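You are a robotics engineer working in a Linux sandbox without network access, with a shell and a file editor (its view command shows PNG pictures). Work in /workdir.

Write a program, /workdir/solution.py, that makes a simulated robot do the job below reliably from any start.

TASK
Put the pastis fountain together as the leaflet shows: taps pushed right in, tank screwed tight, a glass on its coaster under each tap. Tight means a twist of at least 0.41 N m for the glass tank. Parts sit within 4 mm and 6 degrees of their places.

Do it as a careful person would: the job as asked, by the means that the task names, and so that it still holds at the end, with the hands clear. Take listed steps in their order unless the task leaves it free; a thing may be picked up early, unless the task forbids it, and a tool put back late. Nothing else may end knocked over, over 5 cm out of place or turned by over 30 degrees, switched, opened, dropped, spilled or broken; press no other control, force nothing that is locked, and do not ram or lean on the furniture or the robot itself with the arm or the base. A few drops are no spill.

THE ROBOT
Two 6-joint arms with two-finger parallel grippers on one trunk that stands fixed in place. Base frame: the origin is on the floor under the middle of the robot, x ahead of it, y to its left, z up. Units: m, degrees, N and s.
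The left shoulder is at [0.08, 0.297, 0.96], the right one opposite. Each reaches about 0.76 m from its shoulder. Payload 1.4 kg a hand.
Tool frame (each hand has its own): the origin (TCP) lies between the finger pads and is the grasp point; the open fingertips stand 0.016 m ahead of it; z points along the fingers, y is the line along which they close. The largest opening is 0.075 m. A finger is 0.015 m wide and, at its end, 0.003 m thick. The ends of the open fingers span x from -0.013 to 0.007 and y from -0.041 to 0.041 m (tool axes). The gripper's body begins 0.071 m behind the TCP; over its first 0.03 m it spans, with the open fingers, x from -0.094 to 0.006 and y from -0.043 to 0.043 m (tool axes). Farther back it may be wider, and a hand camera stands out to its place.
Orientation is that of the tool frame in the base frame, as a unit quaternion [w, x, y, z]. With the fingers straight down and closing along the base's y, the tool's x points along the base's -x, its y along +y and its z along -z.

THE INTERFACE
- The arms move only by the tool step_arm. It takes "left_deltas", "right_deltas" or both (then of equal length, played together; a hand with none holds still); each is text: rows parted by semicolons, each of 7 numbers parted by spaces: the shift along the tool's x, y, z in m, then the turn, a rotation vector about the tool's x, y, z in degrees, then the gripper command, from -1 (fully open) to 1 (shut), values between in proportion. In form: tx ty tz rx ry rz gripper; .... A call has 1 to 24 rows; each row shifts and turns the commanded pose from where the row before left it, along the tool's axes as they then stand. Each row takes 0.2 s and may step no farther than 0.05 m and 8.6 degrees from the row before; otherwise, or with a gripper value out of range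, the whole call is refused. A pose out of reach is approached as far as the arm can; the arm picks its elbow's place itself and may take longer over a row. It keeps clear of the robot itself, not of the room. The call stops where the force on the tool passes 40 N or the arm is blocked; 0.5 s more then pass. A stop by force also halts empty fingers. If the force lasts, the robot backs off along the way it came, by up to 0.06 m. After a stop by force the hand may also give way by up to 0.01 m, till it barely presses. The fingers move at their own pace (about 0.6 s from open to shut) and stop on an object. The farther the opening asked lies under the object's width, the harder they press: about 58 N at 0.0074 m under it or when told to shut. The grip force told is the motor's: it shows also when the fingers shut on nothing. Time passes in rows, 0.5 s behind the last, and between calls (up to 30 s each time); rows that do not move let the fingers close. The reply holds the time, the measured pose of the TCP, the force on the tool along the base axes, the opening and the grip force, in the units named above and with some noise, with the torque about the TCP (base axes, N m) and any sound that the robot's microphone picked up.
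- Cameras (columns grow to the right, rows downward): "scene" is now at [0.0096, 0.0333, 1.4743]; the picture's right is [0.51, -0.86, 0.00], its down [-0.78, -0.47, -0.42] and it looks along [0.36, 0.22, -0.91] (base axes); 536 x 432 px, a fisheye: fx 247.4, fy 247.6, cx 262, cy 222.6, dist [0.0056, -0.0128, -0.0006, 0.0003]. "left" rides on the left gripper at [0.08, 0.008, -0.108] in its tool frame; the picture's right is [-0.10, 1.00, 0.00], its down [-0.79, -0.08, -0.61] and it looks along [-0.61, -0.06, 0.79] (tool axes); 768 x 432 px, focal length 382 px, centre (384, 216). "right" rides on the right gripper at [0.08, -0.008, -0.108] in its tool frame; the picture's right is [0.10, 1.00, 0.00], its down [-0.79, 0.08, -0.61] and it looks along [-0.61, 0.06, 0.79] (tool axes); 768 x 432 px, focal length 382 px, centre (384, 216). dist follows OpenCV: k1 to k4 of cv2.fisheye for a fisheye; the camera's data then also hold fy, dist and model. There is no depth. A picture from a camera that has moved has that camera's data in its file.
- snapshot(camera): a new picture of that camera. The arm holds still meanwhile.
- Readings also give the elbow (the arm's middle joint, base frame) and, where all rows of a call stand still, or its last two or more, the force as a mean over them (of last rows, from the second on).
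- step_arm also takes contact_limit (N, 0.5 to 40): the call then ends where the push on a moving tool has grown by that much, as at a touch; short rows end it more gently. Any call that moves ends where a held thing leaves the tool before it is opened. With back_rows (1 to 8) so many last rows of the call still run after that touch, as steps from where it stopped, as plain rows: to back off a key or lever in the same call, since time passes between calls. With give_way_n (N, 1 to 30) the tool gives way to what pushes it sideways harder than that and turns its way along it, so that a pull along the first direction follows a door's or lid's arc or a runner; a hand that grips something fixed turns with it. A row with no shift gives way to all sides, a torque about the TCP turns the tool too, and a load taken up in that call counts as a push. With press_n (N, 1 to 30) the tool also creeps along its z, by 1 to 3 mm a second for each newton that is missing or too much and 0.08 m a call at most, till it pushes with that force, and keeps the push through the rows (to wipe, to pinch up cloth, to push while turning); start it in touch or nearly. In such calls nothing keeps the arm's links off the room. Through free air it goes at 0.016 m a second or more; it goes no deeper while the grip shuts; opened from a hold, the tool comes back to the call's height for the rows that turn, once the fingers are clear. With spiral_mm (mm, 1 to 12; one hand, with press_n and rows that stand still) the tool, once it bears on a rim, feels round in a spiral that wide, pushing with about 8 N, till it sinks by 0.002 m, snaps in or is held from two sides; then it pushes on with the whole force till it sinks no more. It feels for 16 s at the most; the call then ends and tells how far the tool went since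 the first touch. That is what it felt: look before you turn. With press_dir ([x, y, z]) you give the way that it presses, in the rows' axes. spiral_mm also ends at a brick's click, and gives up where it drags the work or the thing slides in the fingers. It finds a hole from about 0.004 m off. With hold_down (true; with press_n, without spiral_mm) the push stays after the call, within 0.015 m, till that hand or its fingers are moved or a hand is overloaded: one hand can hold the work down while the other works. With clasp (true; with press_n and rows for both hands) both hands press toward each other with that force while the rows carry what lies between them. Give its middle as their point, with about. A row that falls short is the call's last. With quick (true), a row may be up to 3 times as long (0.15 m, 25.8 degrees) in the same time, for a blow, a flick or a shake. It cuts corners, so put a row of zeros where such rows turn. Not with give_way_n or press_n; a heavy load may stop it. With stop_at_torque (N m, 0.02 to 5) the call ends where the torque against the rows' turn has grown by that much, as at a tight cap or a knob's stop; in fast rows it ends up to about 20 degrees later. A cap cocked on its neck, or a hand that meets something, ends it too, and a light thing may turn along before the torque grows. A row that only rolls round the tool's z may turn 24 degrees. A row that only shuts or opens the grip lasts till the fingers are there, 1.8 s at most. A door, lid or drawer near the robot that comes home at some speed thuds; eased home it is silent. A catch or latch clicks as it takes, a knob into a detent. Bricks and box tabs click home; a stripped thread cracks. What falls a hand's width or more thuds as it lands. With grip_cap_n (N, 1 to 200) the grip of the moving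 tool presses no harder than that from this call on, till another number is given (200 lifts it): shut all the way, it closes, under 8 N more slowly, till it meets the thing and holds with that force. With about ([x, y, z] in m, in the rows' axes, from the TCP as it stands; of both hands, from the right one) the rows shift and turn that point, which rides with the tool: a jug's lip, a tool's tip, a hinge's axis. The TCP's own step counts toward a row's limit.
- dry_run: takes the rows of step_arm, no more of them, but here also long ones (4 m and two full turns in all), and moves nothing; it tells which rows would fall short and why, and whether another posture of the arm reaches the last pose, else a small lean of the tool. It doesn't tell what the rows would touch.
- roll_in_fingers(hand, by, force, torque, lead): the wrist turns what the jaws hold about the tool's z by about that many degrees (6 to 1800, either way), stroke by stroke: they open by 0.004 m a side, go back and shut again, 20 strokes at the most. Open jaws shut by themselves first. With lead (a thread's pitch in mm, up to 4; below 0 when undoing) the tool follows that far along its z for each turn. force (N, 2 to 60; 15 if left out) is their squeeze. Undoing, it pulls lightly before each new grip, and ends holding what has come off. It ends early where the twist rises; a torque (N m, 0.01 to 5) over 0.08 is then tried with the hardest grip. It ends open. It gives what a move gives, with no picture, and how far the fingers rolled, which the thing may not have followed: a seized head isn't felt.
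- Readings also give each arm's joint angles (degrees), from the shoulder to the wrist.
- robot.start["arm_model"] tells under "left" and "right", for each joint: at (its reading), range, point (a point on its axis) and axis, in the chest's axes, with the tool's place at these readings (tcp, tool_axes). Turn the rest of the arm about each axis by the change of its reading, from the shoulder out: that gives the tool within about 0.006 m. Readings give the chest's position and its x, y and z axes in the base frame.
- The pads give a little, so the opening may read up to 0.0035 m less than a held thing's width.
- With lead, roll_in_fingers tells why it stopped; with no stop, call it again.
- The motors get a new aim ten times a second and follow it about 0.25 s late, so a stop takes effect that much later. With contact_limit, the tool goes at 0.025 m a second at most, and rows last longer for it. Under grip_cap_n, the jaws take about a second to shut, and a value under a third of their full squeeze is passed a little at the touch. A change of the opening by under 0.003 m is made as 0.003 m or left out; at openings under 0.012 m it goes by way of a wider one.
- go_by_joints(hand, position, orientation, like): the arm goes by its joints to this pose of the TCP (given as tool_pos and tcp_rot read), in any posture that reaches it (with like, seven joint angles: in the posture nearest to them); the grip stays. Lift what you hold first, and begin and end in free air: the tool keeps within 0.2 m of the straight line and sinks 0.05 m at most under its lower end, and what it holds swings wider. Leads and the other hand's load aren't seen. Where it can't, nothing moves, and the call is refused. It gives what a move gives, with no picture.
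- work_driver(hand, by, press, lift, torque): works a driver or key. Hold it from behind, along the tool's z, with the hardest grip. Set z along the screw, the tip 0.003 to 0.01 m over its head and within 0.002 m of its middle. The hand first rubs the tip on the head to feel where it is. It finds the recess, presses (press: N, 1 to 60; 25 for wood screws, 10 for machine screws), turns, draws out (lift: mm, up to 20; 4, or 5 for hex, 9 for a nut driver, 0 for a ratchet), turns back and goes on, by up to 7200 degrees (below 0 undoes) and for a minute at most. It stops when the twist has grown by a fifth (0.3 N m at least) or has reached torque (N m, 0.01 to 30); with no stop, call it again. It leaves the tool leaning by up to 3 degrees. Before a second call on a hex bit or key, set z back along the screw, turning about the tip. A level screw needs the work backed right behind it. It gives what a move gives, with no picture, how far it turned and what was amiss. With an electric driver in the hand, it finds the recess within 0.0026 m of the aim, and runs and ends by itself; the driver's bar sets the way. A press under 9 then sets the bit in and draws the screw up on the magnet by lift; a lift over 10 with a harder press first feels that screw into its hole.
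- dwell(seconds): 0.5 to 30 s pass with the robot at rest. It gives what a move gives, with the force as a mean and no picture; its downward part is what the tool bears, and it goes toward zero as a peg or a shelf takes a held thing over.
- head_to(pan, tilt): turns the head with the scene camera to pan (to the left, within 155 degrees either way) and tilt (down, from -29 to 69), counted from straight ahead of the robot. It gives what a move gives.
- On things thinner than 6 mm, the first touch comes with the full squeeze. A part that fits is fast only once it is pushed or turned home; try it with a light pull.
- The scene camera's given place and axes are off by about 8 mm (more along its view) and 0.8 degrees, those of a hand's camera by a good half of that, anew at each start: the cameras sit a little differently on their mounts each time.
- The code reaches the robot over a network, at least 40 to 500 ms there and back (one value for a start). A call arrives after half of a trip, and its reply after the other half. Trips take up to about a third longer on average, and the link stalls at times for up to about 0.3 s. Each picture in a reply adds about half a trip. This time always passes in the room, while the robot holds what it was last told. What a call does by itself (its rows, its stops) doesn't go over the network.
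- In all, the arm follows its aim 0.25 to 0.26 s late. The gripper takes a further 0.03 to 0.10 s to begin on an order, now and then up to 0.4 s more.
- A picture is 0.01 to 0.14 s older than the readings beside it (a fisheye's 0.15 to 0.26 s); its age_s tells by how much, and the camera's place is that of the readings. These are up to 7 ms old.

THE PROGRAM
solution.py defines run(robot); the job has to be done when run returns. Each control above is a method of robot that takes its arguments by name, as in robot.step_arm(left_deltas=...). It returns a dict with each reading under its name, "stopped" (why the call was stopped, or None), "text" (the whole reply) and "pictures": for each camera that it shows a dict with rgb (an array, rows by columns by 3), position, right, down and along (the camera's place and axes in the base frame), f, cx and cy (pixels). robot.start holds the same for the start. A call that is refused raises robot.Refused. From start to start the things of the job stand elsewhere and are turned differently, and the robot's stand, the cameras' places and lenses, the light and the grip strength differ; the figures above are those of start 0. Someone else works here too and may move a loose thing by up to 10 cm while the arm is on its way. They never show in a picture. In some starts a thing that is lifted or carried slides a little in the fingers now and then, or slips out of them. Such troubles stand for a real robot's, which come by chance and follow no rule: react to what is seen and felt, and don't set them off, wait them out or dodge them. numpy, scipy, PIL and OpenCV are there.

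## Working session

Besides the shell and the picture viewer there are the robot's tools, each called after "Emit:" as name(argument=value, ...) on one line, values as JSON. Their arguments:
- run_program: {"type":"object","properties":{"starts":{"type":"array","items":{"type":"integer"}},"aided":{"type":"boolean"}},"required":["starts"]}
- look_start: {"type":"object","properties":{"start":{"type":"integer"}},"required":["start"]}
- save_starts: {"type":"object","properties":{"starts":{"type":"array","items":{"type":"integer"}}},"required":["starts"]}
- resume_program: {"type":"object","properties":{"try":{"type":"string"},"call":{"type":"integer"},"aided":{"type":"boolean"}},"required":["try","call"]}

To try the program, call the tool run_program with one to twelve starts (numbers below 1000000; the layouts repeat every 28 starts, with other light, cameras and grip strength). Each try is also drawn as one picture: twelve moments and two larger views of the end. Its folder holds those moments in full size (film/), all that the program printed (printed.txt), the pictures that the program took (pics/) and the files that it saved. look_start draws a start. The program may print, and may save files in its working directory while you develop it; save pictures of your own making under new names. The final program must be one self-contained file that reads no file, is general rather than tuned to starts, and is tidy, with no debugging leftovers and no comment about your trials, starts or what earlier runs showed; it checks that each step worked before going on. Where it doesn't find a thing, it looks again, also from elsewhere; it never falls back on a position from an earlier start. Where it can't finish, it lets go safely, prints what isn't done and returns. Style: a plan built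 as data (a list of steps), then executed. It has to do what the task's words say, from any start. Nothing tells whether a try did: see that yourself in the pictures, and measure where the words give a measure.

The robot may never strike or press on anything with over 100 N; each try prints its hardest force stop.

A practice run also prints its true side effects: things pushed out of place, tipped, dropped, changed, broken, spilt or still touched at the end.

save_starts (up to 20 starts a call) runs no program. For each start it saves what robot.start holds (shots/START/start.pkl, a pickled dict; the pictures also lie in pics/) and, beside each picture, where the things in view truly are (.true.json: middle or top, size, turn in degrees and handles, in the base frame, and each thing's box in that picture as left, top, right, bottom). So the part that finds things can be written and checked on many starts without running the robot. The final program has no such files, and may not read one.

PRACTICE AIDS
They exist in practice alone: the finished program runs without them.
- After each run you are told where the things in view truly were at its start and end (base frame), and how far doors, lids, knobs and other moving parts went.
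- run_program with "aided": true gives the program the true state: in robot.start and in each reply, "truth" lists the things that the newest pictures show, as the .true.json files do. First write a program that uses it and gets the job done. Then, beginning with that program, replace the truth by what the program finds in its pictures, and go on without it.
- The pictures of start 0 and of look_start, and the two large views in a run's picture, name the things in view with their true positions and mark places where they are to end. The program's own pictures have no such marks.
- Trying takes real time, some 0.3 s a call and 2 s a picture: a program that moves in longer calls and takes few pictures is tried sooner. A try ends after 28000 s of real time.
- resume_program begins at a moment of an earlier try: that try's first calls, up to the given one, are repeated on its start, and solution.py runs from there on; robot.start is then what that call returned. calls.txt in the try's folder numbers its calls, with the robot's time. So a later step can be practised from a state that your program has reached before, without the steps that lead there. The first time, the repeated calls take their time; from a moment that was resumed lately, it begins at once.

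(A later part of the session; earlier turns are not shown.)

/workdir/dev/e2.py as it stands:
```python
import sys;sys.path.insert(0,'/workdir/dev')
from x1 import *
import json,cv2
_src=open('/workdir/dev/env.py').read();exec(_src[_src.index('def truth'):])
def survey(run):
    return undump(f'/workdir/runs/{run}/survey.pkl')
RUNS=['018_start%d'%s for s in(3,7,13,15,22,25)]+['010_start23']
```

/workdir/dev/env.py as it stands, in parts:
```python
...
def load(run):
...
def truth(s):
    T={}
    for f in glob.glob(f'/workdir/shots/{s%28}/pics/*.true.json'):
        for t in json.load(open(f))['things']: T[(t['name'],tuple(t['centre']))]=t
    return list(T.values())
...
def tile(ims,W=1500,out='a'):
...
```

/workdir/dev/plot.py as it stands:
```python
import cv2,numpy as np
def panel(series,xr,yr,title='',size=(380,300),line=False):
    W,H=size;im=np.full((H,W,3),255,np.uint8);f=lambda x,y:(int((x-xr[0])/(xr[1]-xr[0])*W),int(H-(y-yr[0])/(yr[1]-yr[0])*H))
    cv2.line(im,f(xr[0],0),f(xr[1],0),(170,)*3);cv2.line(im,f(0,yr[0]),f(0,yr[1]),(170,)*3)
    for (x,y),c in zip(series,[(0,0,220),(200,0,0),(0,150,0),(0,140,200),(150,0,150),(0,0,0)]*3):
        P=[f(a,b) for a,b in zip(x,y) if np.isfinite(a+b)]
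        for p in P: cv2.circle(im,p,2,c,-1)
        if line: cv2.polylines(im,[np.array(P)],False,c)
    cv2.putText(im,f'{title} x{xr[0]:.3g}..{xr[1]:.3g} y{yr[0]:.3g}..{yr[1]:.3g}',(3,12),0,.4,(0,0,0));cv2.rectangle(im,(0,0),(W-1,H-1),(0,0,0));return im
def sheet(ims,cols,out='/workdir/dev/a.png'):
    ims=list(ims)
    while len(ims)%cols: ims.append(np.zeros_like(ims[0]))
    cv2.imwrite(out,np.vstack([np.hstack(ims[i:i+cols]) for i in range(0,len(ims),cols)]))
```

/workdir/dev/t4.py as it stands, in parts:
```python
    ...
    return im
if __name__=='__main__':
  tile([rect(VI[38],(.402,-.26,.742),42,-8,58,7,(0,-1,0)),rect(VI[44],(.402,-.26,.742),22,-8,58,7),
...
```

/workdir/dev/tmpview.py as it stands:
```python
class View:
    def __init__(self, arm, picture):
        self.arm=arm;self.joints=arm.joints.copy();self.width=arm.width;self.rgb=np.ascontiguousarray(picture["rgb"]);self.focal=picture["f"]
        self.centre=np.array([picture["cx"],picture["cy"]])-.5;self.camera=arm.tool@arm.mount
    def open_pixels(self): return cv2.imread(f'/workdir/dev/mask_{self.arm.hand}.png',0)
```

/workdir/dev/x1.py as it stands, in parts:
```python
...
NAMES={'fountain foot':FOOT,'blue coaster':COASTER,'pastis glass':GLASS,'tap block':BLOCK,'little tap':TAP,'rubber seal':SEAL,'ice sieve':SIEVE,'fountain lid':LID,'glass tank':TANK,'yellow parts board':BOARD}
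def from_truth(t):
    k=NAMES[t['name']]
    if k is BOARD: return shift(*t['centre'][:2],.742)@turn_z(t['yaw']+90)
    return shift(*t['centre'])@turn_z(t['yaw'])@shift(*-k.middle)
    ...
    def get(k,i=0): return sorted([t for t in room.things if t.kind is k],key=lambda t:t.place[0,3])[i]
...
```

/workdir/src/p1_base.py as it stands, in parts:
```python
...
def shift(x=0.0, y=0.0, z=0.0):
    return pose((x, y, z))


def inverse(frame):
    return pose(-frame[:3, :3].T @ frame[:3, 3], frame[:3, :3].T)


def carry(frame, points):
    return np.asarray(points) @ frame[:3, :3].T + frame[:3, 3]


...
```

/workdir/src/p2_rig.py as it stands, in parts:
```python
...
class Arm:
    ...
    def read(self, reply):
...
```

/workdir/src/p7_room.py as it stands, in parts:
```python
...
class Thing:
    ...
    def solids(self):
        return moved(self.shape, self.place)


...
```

```bash
cd /workdir && cat dev/x1.py; cat solution.py; cat runs/017_start23/solution.py
```

```text
from harness import *
globals().update({k:v for k,v in sol.__dict__.items() if not k.startswith('__')})
NAMES={'fountain foot':FOOT,'blue coaster':COASTER,'pastis glass':GLASS,'tap block':BLOCK,'little tap':TAP,'rubber seal':SEAL,'ice sieve':SIEVE,'fountain lid':LID,'glass tank':TANK,'yellow parts board':BOARD}
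def from_truth(t):
    k=NAMES[t['name']]
    if k is BOARD: return shift(*t['centre'][:2],.742)@turn_z(t['yaw']+90)
    return shift(*t['centre'])@turn_z(t['yaw'])@shift(*-k.middle)
def setup(r):
    st=restore(r)
    if st: return st
    rig=Rig(r);views=[];T={}
    rig.line(rig.arms['right'],mirrored('right',*PARKED),.03)
    for h,a in rig.arms.items():
        for s in SURVEY:
            rig.line(a,mirrored(h,*s),.03);views.append(rig.picture(a));views[-1].index=r.n
            for t in [t for t in r.truth or [] if t['name'] in NAMES]: T[(t['name'],tuple(t['centre']))]=t
        rig.line(a,mirrored(h,*PARKED),.03)
    places=calibrate(views,{h:fit_mount([v for v in views if v.arm.hand==h]) for h in HANDS})
    dump((views,list(T.values()),places),'survey.pkl')
    room=Room(rig.arms)
    for t in T.values():
        k=NAMES[t['name']];th=Thing(k,from_truth(t),bool(k.stand));U=sorted([v for v in views if v.sees(np.array([t['centre']]))[0]],key=lambda v:np.linalg.norm(v.eye-t['centre']))[:8]
        f=refine(th.shape,th.place,U if k is not BOARD else views[::2],[.004]*3+[1+t['tilt']/2]*2+[1],14 if t['tilt'] else 10,wobble=.5);print(k.name,len(U),'%.2f'%f.support,(f.place-th.place)[:3,3]*1000,'tilt %.1f'%tilt_of(f.place));th.place=f.place
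        if k is BOARD: room.board=th
        else: room.things.append(th)
    checkpoint(r,(rig,room),'survey');return rig,room
def helpers(rig,room):
    def go(a,M,skip=()):
        s=rig.follow(a,room.way(a,a.chain.solve(M),skip))
        if s: print('STOP',s)
    def err(a,M): return np.r_[(a.tool-M)[:3,3]*1000,spin_of(a.tool@inverse(M))]
    def show(a,tag,M=None): print(rig.robot.n,tag,'p',a.tool[:3,3]*1000 if M is None else err(a,M),'lag',a.lag,'F',a.force,'T',a.torque,'w %.1f %.0fN'%(a.width*1000,a.squeeze),rig.reply.get('stopped') or '',rig.reply.get('sound') or '')
    def get(k,i=0): return sorted([t for t in room.things if t.kind is k],key=lambda t:t.place[0,3])[i]
    def tru(k):
        for t in rig.robot.truth or []:
            if NAMES.get(t['name']) is k: print('   truth',k.name,t['centre'],t['yaw'],t['tilt'])
    return go,err,show,get,tru
def wrapped(f):
    def run(robot):
        r=Logged(robot)
        try: f(r)
        except Exception: traceback.print_exc(file=sys.stdout)
        finally: r.save()
    return run
def skills(rig,room):
    go,err,show,get,tru=helpers(rig,room);r=rig.robot;IM=[]
    def pic(a):
        v=rig.picture(a);v.index=r.n;return v
    def refit(t,v,spread=(.003,.003,.0015,1,1,2),screens=(),reach=12):
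        f=refine(t.shape,t.place,[v],spread,reach,screens=screens);print('  refit',t.kind.name,'%.2f'%f.support,f.points,(f.place-t.place)[:3,3]*1000,spin_of(f.place@inverse(t.place)),'sd',np.sqrt(np.diag(f.covariance))*[1e3,1e3,1e3,1,1,1]);t.place=f.place
    def rehold(a,v,g):
        t=a.load;f=refine(t.kind.solids,v.tool@t.hold,[v],[.0015,.0004,.0015,1.5,4,2],10,pivot=v.tool@g.pad);h=inverse(v.tool)@f.place
        print('  rehold',t.kind.name,'%.2f'%f.support,f.points,(h-t.hold)[:3,3]*1000,spin_of(h@inverse(t.hold)),'sd',np.sqrt(np.diag(f.covariance))*[1e3,1e3,1e3,1,1,1]);t.hold=h;t.place=f.place
    def take(a,t,g,H,lift=.03):
        rig.fingers(a,g.opening);go(a,t.place@H@shift(z=-.04));refit(t,pic(a));G=t.place@H
        rig.line(a,G);rig.settle(a,G,.0008);show(a,'at grip',G);rig.fingers(a,0,g.force);show(a,'shut',G)
        t.hold=inverse(a.tool)@t.place;a.load=t
        if t.on_stand: t.on_stand=False
        rig.line(a,shift(z=lift)@G,.012);show(a,'lifted',shift(z=lift)@G);rehold(a,pic(a),g)
    def drop(a,g,back=.03):
        t=a.load;t.place=a.tool@t.hold;t.hold=None;a.load=None;rig.send({a:[a.joints+a.sag]});rig.fingers(a,g.opening);rig.line(a,a.tool@shift(z=-back))
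    def push(a,F,point=None,rows=3):
        q=a.joints.copy();lag=a.lag;want=a.sag+a.bearing(q)+a.lead_for(q,F,point=point);rig.send({a:[q+lag+(want-lag)*(i+1)/rows for i in range(rows)]})
    def park(a): go(a,mirrored(a.hand,*PARKED))
    return pic,refit,rehold,take,drop,push,park
import sys;sys.path.insert(0,'/workdir/dev')
from x1 import *
import contextlib
@wrapped
def run(r):
    with contextlib.redirect_stdout(open('log.txt','w')): setup(r)
import sys;sys.path.insert(0,'/workdir/dev')
from x1 import *
@wrapped
def run(r):
    rig,room,g,T0,c,z=setup(r);go,err,show,get,tru=helpers(rig,room);pic,refit,rehold,take,drop,push,park=skills(rig,room)
    L,R=rig.arms['left'],rig.arms['right'];foot=get(FOOT);block=get(BLOCK);a=L
    def see():
        v=pic(R);b=refine(BLOCK.solids[:1],block.place,[v],[.003,.003,.003,.7,.7,2.5],14);f=refine(TANK.solids,shift(*(b.place[:3,3]+[0,0,see.z])),[v],[.002,.002,.003,1.5,1.5,.01],10);m=inverse(upright(b.place))@f.place;see.z=m[2,3]
        print('   seen',m[:3,3]*1000,'tilt %.1f'%tilt_of(f.place),'%.2f %.2f'%(b.support,f.support),[(x['centre'][2],x['yaw'],x['tilt']) for x in r.truth if x['name'] in('glass tank','tap block','fountain foot')])
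    see.z=.037
    az=np.degrees(np.arctan2(*(c-a.chain.base)[1::-1]));hd=lambda:np.degrees(np.arctan2(a.tool[1,2],a.tool[0,2]))
    h0=np.degrees(np.arctan2(T0[1,2],T0[0,2]));print(a.joints,a.sag)
    def at(h,dz): return shift(c[0],c[1],dz)@turn_z(h-h0)@shift(-c[0],-c[1])@T0
    def wrench(way):
        tau=(a.lag-a.sag-way*FRICTION)*STIFFNESS;J=a.chain.jacobian(a.joints,c+[0,0,.09]).T;P=np.diag([1.5,1.5,3,.15,.15,2])**2
        return P@J.T@np.linalg.solve(J@P@J.T+np.diag(FRICTION*STIFFNESS*.6)**2,tau)
    def turn(h1,h2,F,dz,step=6):
        Q=a.chain.solve(np.array([at(h,dz) for h in h1+(h2-h1)*eased(int(abs(h2-h1)/step+2))]))
        s=a.sag.copy();a.sag=s+a.lead_for(Q[len(Q)//2],-F*UP,point=c);st=rig.follow(a,Q,free=False);a.sag=s
        w=wrench(np.sign(Q[-1]-Q[-3]))
        if F: print(r.n,'h %.1f/%.1f'%(hd(),h2),'w',w,'T',a.torque[2],'%.1f'%(a.width*1000),st or '',rig.reply.get('sound') or '')
        return w
    for k in range(16):
        rig.fingers(a,.068);turn(hd(),az+40,0,z);rig.fingers(a,0,40);w=turn(az+40,az-40,2,z);z-=.0006
        see()
        if w[5]<-.33: break
    checkpoint(r,(rig,room,g,T0,c,z),'snug')
    rig.fingers(a,.068);turn(hd(),az+35,0,z);rig.fingers(a,0,200);T=0;aim=hd()
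    for i in range(22):
        h=hd();q=a.chain.solve(at(h,z));way=np.sign(a.chain.solve(at(h-1,z))-q)
        rig.send({a:[a.chain.solve(at(h-3,z))+a.sag+way*FRICTION+a.lead_for(q,-2*UP,-T*UP,c)]});w=wrench(way);T=max(-w[5],0)
        print(r.n,'h %.1f'%hd(),'w',w,'T',a.torque[2],rig.reply.get('sound') or '')
        if i%4==3: see()
        if hd()<az-40 or T>1.6: break
    see();print(rig.reply['text'][-300:])
```

View /workdir/start0/pics/000_scene.png

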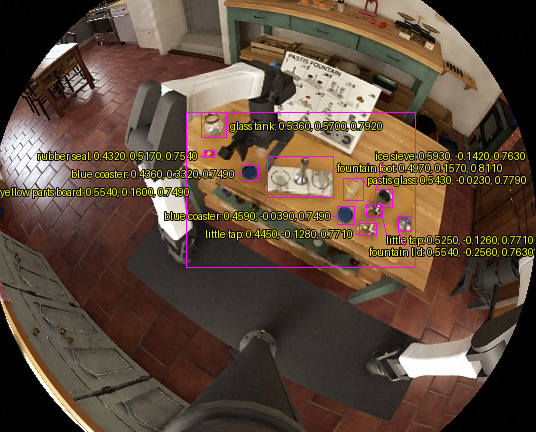

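```bash
cd /workdir && cat dev/env.py | head -60; cat dev/mm.py; sed -n 1,40p dev/tab.py; cat dev/f1.py; python3 - <<'E'
import json,glob,numpy as np
for s in range(28):
    T={}
    for f in glob.glob(f'/workdir/shots/{s}/**/*.true.json',recursive=True):
        d=json.load(open(f)); d=d if isinstance(d,list) else d.get('things',d)
        for t in d: T[(t['name'],tuple(t.get('centre',t.get('top'))))]=t
    if s==0: print(list(T.values())[0])
    print(s,len(T),end=' | ')
E
```

```text
import sys,glob,pickle,os,time;sys.path.insert(0,'/workdir/dev')
for _f in sorted(glob.glob('/workdir/src/p*.py')): exec(compile(open(_f).read(),_f,'exec'))
if 'View' not in globals(): exec(open('/workdir/dev/tmpview.py').read())
np.set_printoptions(precision=2,suppress=True,linewidth=170)
from plot import panel,sheet
def load(run):
    L=pickle.load(open(f'/workdir/runs/{run}/log.pkl','rb'));arms={h:Arm(h,L[0][2]) for h in HANDS};V=[];tr=None
    for i,(n,k,r) in enumerate(L):
        if 'left_joint angles' in r:
            for a in arms.values(): a.read(r)
        for h,p in r['pictures'].items():
            if h in HANDS and i:
                v=View(arms[h],p);v.index=i;v.truth=r.get('truth');v.other=(arms[OTHER[h]].joints.copy(),arms[OTHER[h]].width);v.given=given_camera(p);V.append(v)
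    return L,arms,V
def recam(V):
    for v in V: v.camera=v.arm.chain.tool(v.joints)@v.arm.mount
def grid(im,x0,y0,w,h,s,step=20):
    o=cv2.resize(im[y0:y0+h,x0:x0+w],None,fx=s,fy=s,interpolation=cv2.INTER_CUBIC)
    for x in range(-(-x0//step)*step,x0+w,step):
        X=int((x-x0+.5)*s);cv2.line(o,(X,0),(X,6),(0,255,255));cv2.putText(o,str(x),(X-10,18),0,.35,(0,255,255))
        for y in range(-(-y0//step)*step,y0+h,step): cv2.circle(o,(X,int((y-y0+.5)*s)),1,(0,255,255),-1)
    for y in range(-(-y0//step)*step,y0+h,step): cv2.putText(o,str(y),(0,int((y-y0+.5)*s)+4),0,.35,(0,255,255))
    return o
def loadcal(run,cal=None):
    L,arms,V=load(run)
    for h,c in pickle.load(open(f'/workdir/runs/{cal or run}/cal.pkl','rb')).items(): arms[h].chain.offsets,arms[h].chain.base,arms[h].mount=c[:3]
    recam(V);return L,arms,V

import json
def truth(s):
    T={}
    for f in glob.glob(f'/workdir/shots/{s%28}/pics/*.true.json'):
        for t in json.load(open(f))['things']: T[(t['name'],tuple(t['centre']))]=t
    return list(T.values())
def savecal(run,arms,V):
    pickle.dump({h:(a.chain.offsets,a.chain.base,a.mount) for h,a in arms.items()},open(f'/workdir/runs/{run}/cal.pkl','wb'))
    pickle.dump({v.index:v.camera for v in V},open(f'/workdir/runs/{run}/cams.pkl','wb'))
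def usecams(run,V):
    C=pickle.load(open(f'/workdir/runs/{run}/cams.pkl','rb'))
    for v in V: v.camera=C.get(v.index,v.camera)
def tile(ims,W=1500,out='a'):
    rows=[[]]
    for i in ims:
        if rows[-1] and sum(j.shape[1] for j in rows[-1])+i.shape[1]>W: rows.append([])
        rows[-1].append(i)
    o_=[]
    for r in rows:
        h=max(i.shape[0] for i in r);o=np.hstack([cv2.copyMakeBorder(i,0,h-i.shape[0],0,0,0) for i in r]);o_.append(cv2.copyMakeBorder(o,0,0,0,max(0,W-o.shape[1]),0)[:,:W])
    cv2.imwrite(f'/workdir/dev/{out}.png',np.vstack(o_))
def draw(v,solids,place,s=4,pad=14,screens=(),bare=False,plain=False,size=None,col=(0,255,0),more=()):
    P,D=outline(solids,carry(inverse(place),v.eye));P=carry(place,P)
    P=P[v.frames(v.project(P)) if bare else v.sees(P,screens)]
    if len(P)<3: return np.zeros((20,20,3),np.uint8)
    p=v.project(P);lo=np.maximum(p.min(0)-pad,0).astype(int);hi=np.minimum(p.max(0)+pad,[768,432]).astype(int)
    if size: s=size/(hi-lo).max()
    im=cv2.resize(v.rgb[lo[1]:hi[1],lo[0]:hi[0],::-1],None,fx=s,fy=s,interpolation=cv2.INTER_CUBIC);im=(255*(im/255.)**.8).astype(np.uint8)
    if not plain:
        for q in (p-lo+.5)*s-.5: cv2.circle(im,tuple((q*16).astype(int).tolist()),16 if s>2.5 else 8,col,-1,cv2.LINE_AA,4)
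        for so,pl in more:
            P=carry(pl,outline(so,carry(inverse(pl),v.eye))[0]);P=P[v.sees(P,moved(solids,place))]
import sys,cv2,numpy as np
# usage: mm.py out cols scale rot files...
out,cols,sc,rot=sys.argv[1],int(sys.argv[2]),float(sys.argv[3]),int(sys.argv[4])
ims=[]
for f in sys.argv[5:]:
    im=cv2.imread(f)
    if rot: im=im[::-1,::-1].copy()
    if im.shape[1]!=768: 
        c=np.zeros((432,768,3),np.uint8); h,w=min(432,im.shape[0]),min(768,im.shape[1]); c[:h,:w]=im[:h,:w]; im=c
    im=cv2.resize(im,None,fx=sc,fy=sc,interpolation=cv2.INTER_CUBIC if sc>1 else cv2.INTER_AREA)
    cv2.putText(im,f.split('/')[-1][:-4],(5,18),0,0.55,(0,255,255),2)
    ims.append(im)
while len(ims)%cols: ims.append(np.zeros_like(ims[0]))
cv2.imwrite(out,np.vstack([np.hstack(ims[i:i+cols]) for i in range(0,len(ims),cols)]))
import json,glob,pickle,numpy as np
for s in range(28):
    th={}
    L=[]
    for c in ['scene','left','right']:
        for t in json.load(open(f'shots/{s}/pics/000_{c}.true.json'))['things']:
            k=(t['name'],tuple(t['centre']))
            if k not in th: th[k]=t
    d=pickle.load(open(f'shots/{s}/start.pkl','rb'))
    print('==',s,d['left_tool_pos'],d['right_tool_pos'],d['head pan, tilt'])
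    print('  '+' | '.join(f"{t['name'].split()[-1]} {t['centre'][0]:.3f},{t['centre'][1]:.3f},{t['foot_top_z'][0]:.3f} y{t['yaw']:.0f}"+(f" T{t['tilt']}" if t['tilt'] else '') for t in th.values()))
    if s in(0,1,2,3,4,5): print('   ',[(t['name'],t['size']) for t in th.values()])
exec(open('/workdir/dev/env.py').read())
C={h:Chain(h,[0,0,.96]) for h in HANDS}
def lee(h,T):
    return np.minimum(leeway(C[h].solve(T)),leeway(C[h].solve(shift(z=.015)@T)))
leans=np.arange(-52,53,6.5)
G={'flat':np.array([shift(.02,0,.022)@pointing(h,l)@shift(z=-.01) for h in(90,-90) for l in leans]),'end':np.array([shift(.02,0,.022)@pointing(h,l)@shift(z=-.01) for h in(0,180) for l in leans])}
xs=np.arange(.42,.58,.02);ys=np.arange(-.06,.22,.04);yaws=np.arange(-90,90,5)
F=np.array([[[shift(x,y,.742)@turn_z(a) for a in yaws] for y in ys] for x in xs])
for bx,by in((.467,.025),(.467,.175),(.567,.07),(.567,.187),(.597,.167)):
    taps=[shift(bx+dx,by-.27,.764)@turn_z(-90) for dx in(-.115,-.035)]
    print('board',bx,by)
    res={}
    for h in HANDS:
      for gn,g in G.items():
        pk=[lee(h,t@g) for t in taps]
        for e in(0,180):
            ins=np.minimum(*[lee(h,(F@turn_z(e)@shift(.028+d,0,.134))[...,None,:,:]@g) for d in(0,.025)])
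            for k in(0,1): res[h,gn,e,k]=np.minimum(ins,pk[k]).max(-1)
    best=lambda e,k,hs=HANDS:np.max([res[h,gn,e,k] for h in hs for gn in G],0)
    M=np.maximum(np.minimum(best(0,0),best(180,1)),np.minimum(best(0,1),best(180,0)))
    print('     ',' '.join('%14.2f'%y for y in ys))
    for i,x in enumerate(xs):
        row=[]
        for j in range(len(ys)):
            ok=yaws[M[i,j]>8];row.append('%14s'%('%d..%d(%d)%d'%(ok.min(),ok.max(),len(ok),M[i,j].max()) if len(ok) else '-'))
        print('%.2f '%x,' '.join(row))
{'name': 'fountain foot', 'centre': [0.497, 0.157, 0.811], 'size': [0.236, 0.104, 0.139], 'yaw': -63.0, 'tilt': 0, 'foot_top_z': [0.742, 0.881], 'box': [213, 114, 444, 311]}
0 13 | 1 13 | 2 12 | 3 13 | 4 12 | 5 13 | 6 12 | 7 13 | 8 13 | 9 12 | 10 13 | 11 13 | 12 13 | 13 12 | 14 12 | 15 13 | 16 13 | 17 12 | 18 13 | 19 12 | 20 12 | 21 13 | 22 12 | 23 13 | 24 13 | 25 13 | 26 12 | 27 13 | 
```

```bash
cd /workdir && cat > dev/plan28.py <<'E'
from e2 import *
def paint(things,board,extra=(),S=430):
    im=np.full((int(.42*S),int(.95*S),3),255,np.uint8);P=lambda p:np.c_[(board[1,3]+.475-p[:,1])*S,(board[0,3]+.19-p[:,0])*S].astype(np.int32)
    cv2.polylines(im,[cv2.convexHull(P(carry(board,BOARD.solids[0].corners)))],1,(0,150,200))
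    col={FOOT:(90,90,90),COASTER:(200,60,0),GLASS:(200,200,0),BLOCK:(0,0,0),TAP:(0,0,220),SEAL:(0,0,120),TANK:(0,160,0),SIEVE:(160,0,160),LID:(0,120,255)}
    for k,pl in things: cv2.fillConvexPoly(im,cv2.convexHull(P(carry(pl,k.points))),col.get(k,(180,180,180)))
    for k,pl in extra: cv2.polylines(im,[cv2.convexHull(P(carry(pl,k.points)))],1,(0,0,255))
    for y in(.3,0,-.3): cv2.circle(im,tuple(P(np.array([[.4,y]]))[0].tolist()),2,(0,0,0),-1)
    return im
if __name__=='__main__':
    I=[]
    for s in range(28):
        T=[t for t in truth(s) if t['name'] in NAMES];B=[from_truth(t) for t in T if NAMES[t['name']] is BOARD][0]
        im=paint([(NAMES[t['name']],from_truth(t)) for t in T if NAMES[t['name']] is not BOARD],B);cv2.putText(im,'%d x%.2f'%(s,B[0,3]),(2,12),0,.45,(0,0,0));I.append(im)
    tile(I,1640)
E
cd dev && python3 plan28.py
```

```text
Traceback (most recent call last):
  File "/workdir/dev/plan28.py", line 13, in <module>
    T=[t for t in truth(s) if t['name'] in NAMES];B=[from_truth(t) for t in T if NAMES[t['name']] is BOARD][0]
                                                    ~~~~~~~~~~~~~~~~~~~~~~~~~~~~~~~~~~~~~~~~~~~~~~~~~~~~~~~^^^
IndexError: list index out of range
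```

View /workdir/dev/a.png

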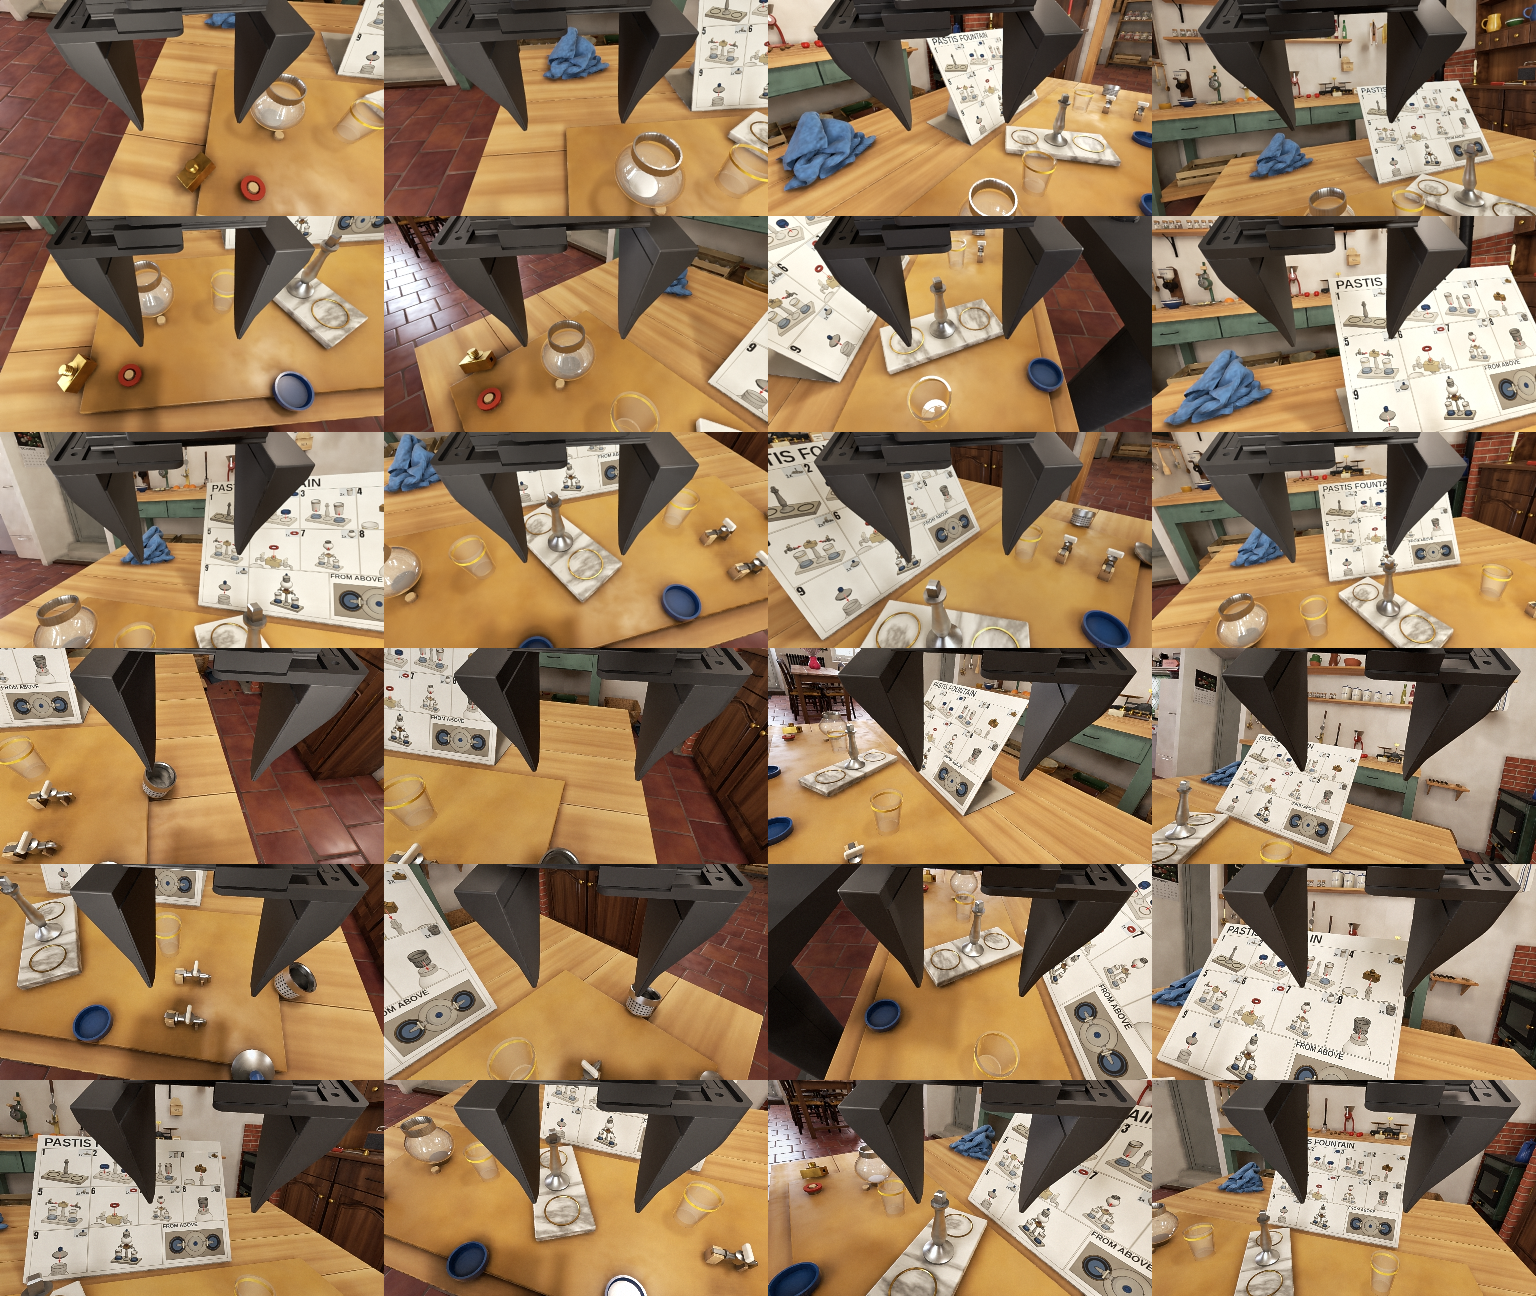

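```bash
cd /workdir/dev && python3 - <<'E'
import re
s=open('plan28.py').read()
s=s.replace("if __name__=='__main__':","""def layout(s):
    T=[t for t in truth(s) if t['name'] in NAMES];L=[(NAMES[t['name']],from_truth(t)) for t in T];B=[p for k,p in L if k is BOARD]
    tp=np.mean([p[:3,3] for k,p in L if k is TAP],0);se=[p[:3,3] for k,p in L if k is SEAL]
    if B and se and '-v' in sys.argv: print(s,np.round(np.array([carry(inverse(B[0]),p[:3,3]) for k,p in L if k in(TAP,SEAL)]).ravel()*1000),len(L))
    return [(k,p) for k,p in L if k is not BOARD],B[0] if B else shift(tp[0]+.075,tp[1]+.285,.742)
if __name__=='__main__':""")
s=s.replace("T=[t for t in truth(s) if t['name'] in NAMES];B=[from_truth(t) for t in T if NAMES[t['name']] is BOARD][0]\n        im=paint([(NAMES[t['name']],from_truth(t)) for t in T if NAMES[t['name']] is not BOARD],B)","L,B=layout(s);im=paint(L,B)")
open('plan28.py','w').write(s)
E
python3 plan28.py -v | head -30
```

```text
0 [-114. -271.   24.  -34. -270.   24. -116.  359.   10.] 13
1 [-116. -269.   24.  -36. -270.   24. -112.  361.   10.] 13
2 [-115. -270.   24.  -35. -270.   24. -115.  360.   10.] 12
3 [-115. -270.   24.  -35. -270.   24. -115.  360.   10.] 13
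4 [-115. -270.   24.  -35. -270.   24. -115.  360.   10.] 12
5 [-115. -270.   24.  -35. -270.   24. -115.  360.   10.] 13
7 [-115. -270.   24.  -35. -270.   24. -115.  360.   10.] 13
8 [-112. -271.   24.  -32. -270.   24. -118.  359.   10.] 13
10 [-115. -270.   24.  -35. -270.   24. -115.  360.   10.] 13
11 [-112. -271.   24.  -32. -271.   24. -118.  359.   10.] 13
12 [-115. -270.   24.  -35. -270.   24. -115.  360.   10.] 13
13 [-113. -271.   24.  -33. -270.   24. -118.  359.   10.] 12
14 [-117. -269.   24.  -37. -270.   24. -113.  361.   10.] 12
15 [-117. -269.   24.  -37. -270.   24. -113.  361.   10.] 13
16 [-115. -270.   24.  -35. -270.   24. -115.  360.   10.] 13
17 [-114. -270.   24.  -34. -270.   24. -116.  360.   10.] 12
18 [-114. -271.   24.  -34. -270.   24. -117.  359.   10.] 13
20 [-115. -270.   24.  -35. -270.   24. -115.  360.   10.] 12
21 [-115. -270.   24.  -35. -269.   24. -114.  360.   10.] 13
23 [-115. -270.   24.  -35. -270.   24. -115.  360.   10.] 13
24 [-117. -270.   24.  -37. -270.   24. -113.  360.   10.] 13
25 [-115. -270.   24.  -35. -270.   24. -115.  360.   10.] 13
26 [-115. -270.   24.  -35. -270.   24. -115.  360.   10.] 12
27 [-114. -270.   24.  -34. -269.   24. -117.  360.   10.] 13
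```

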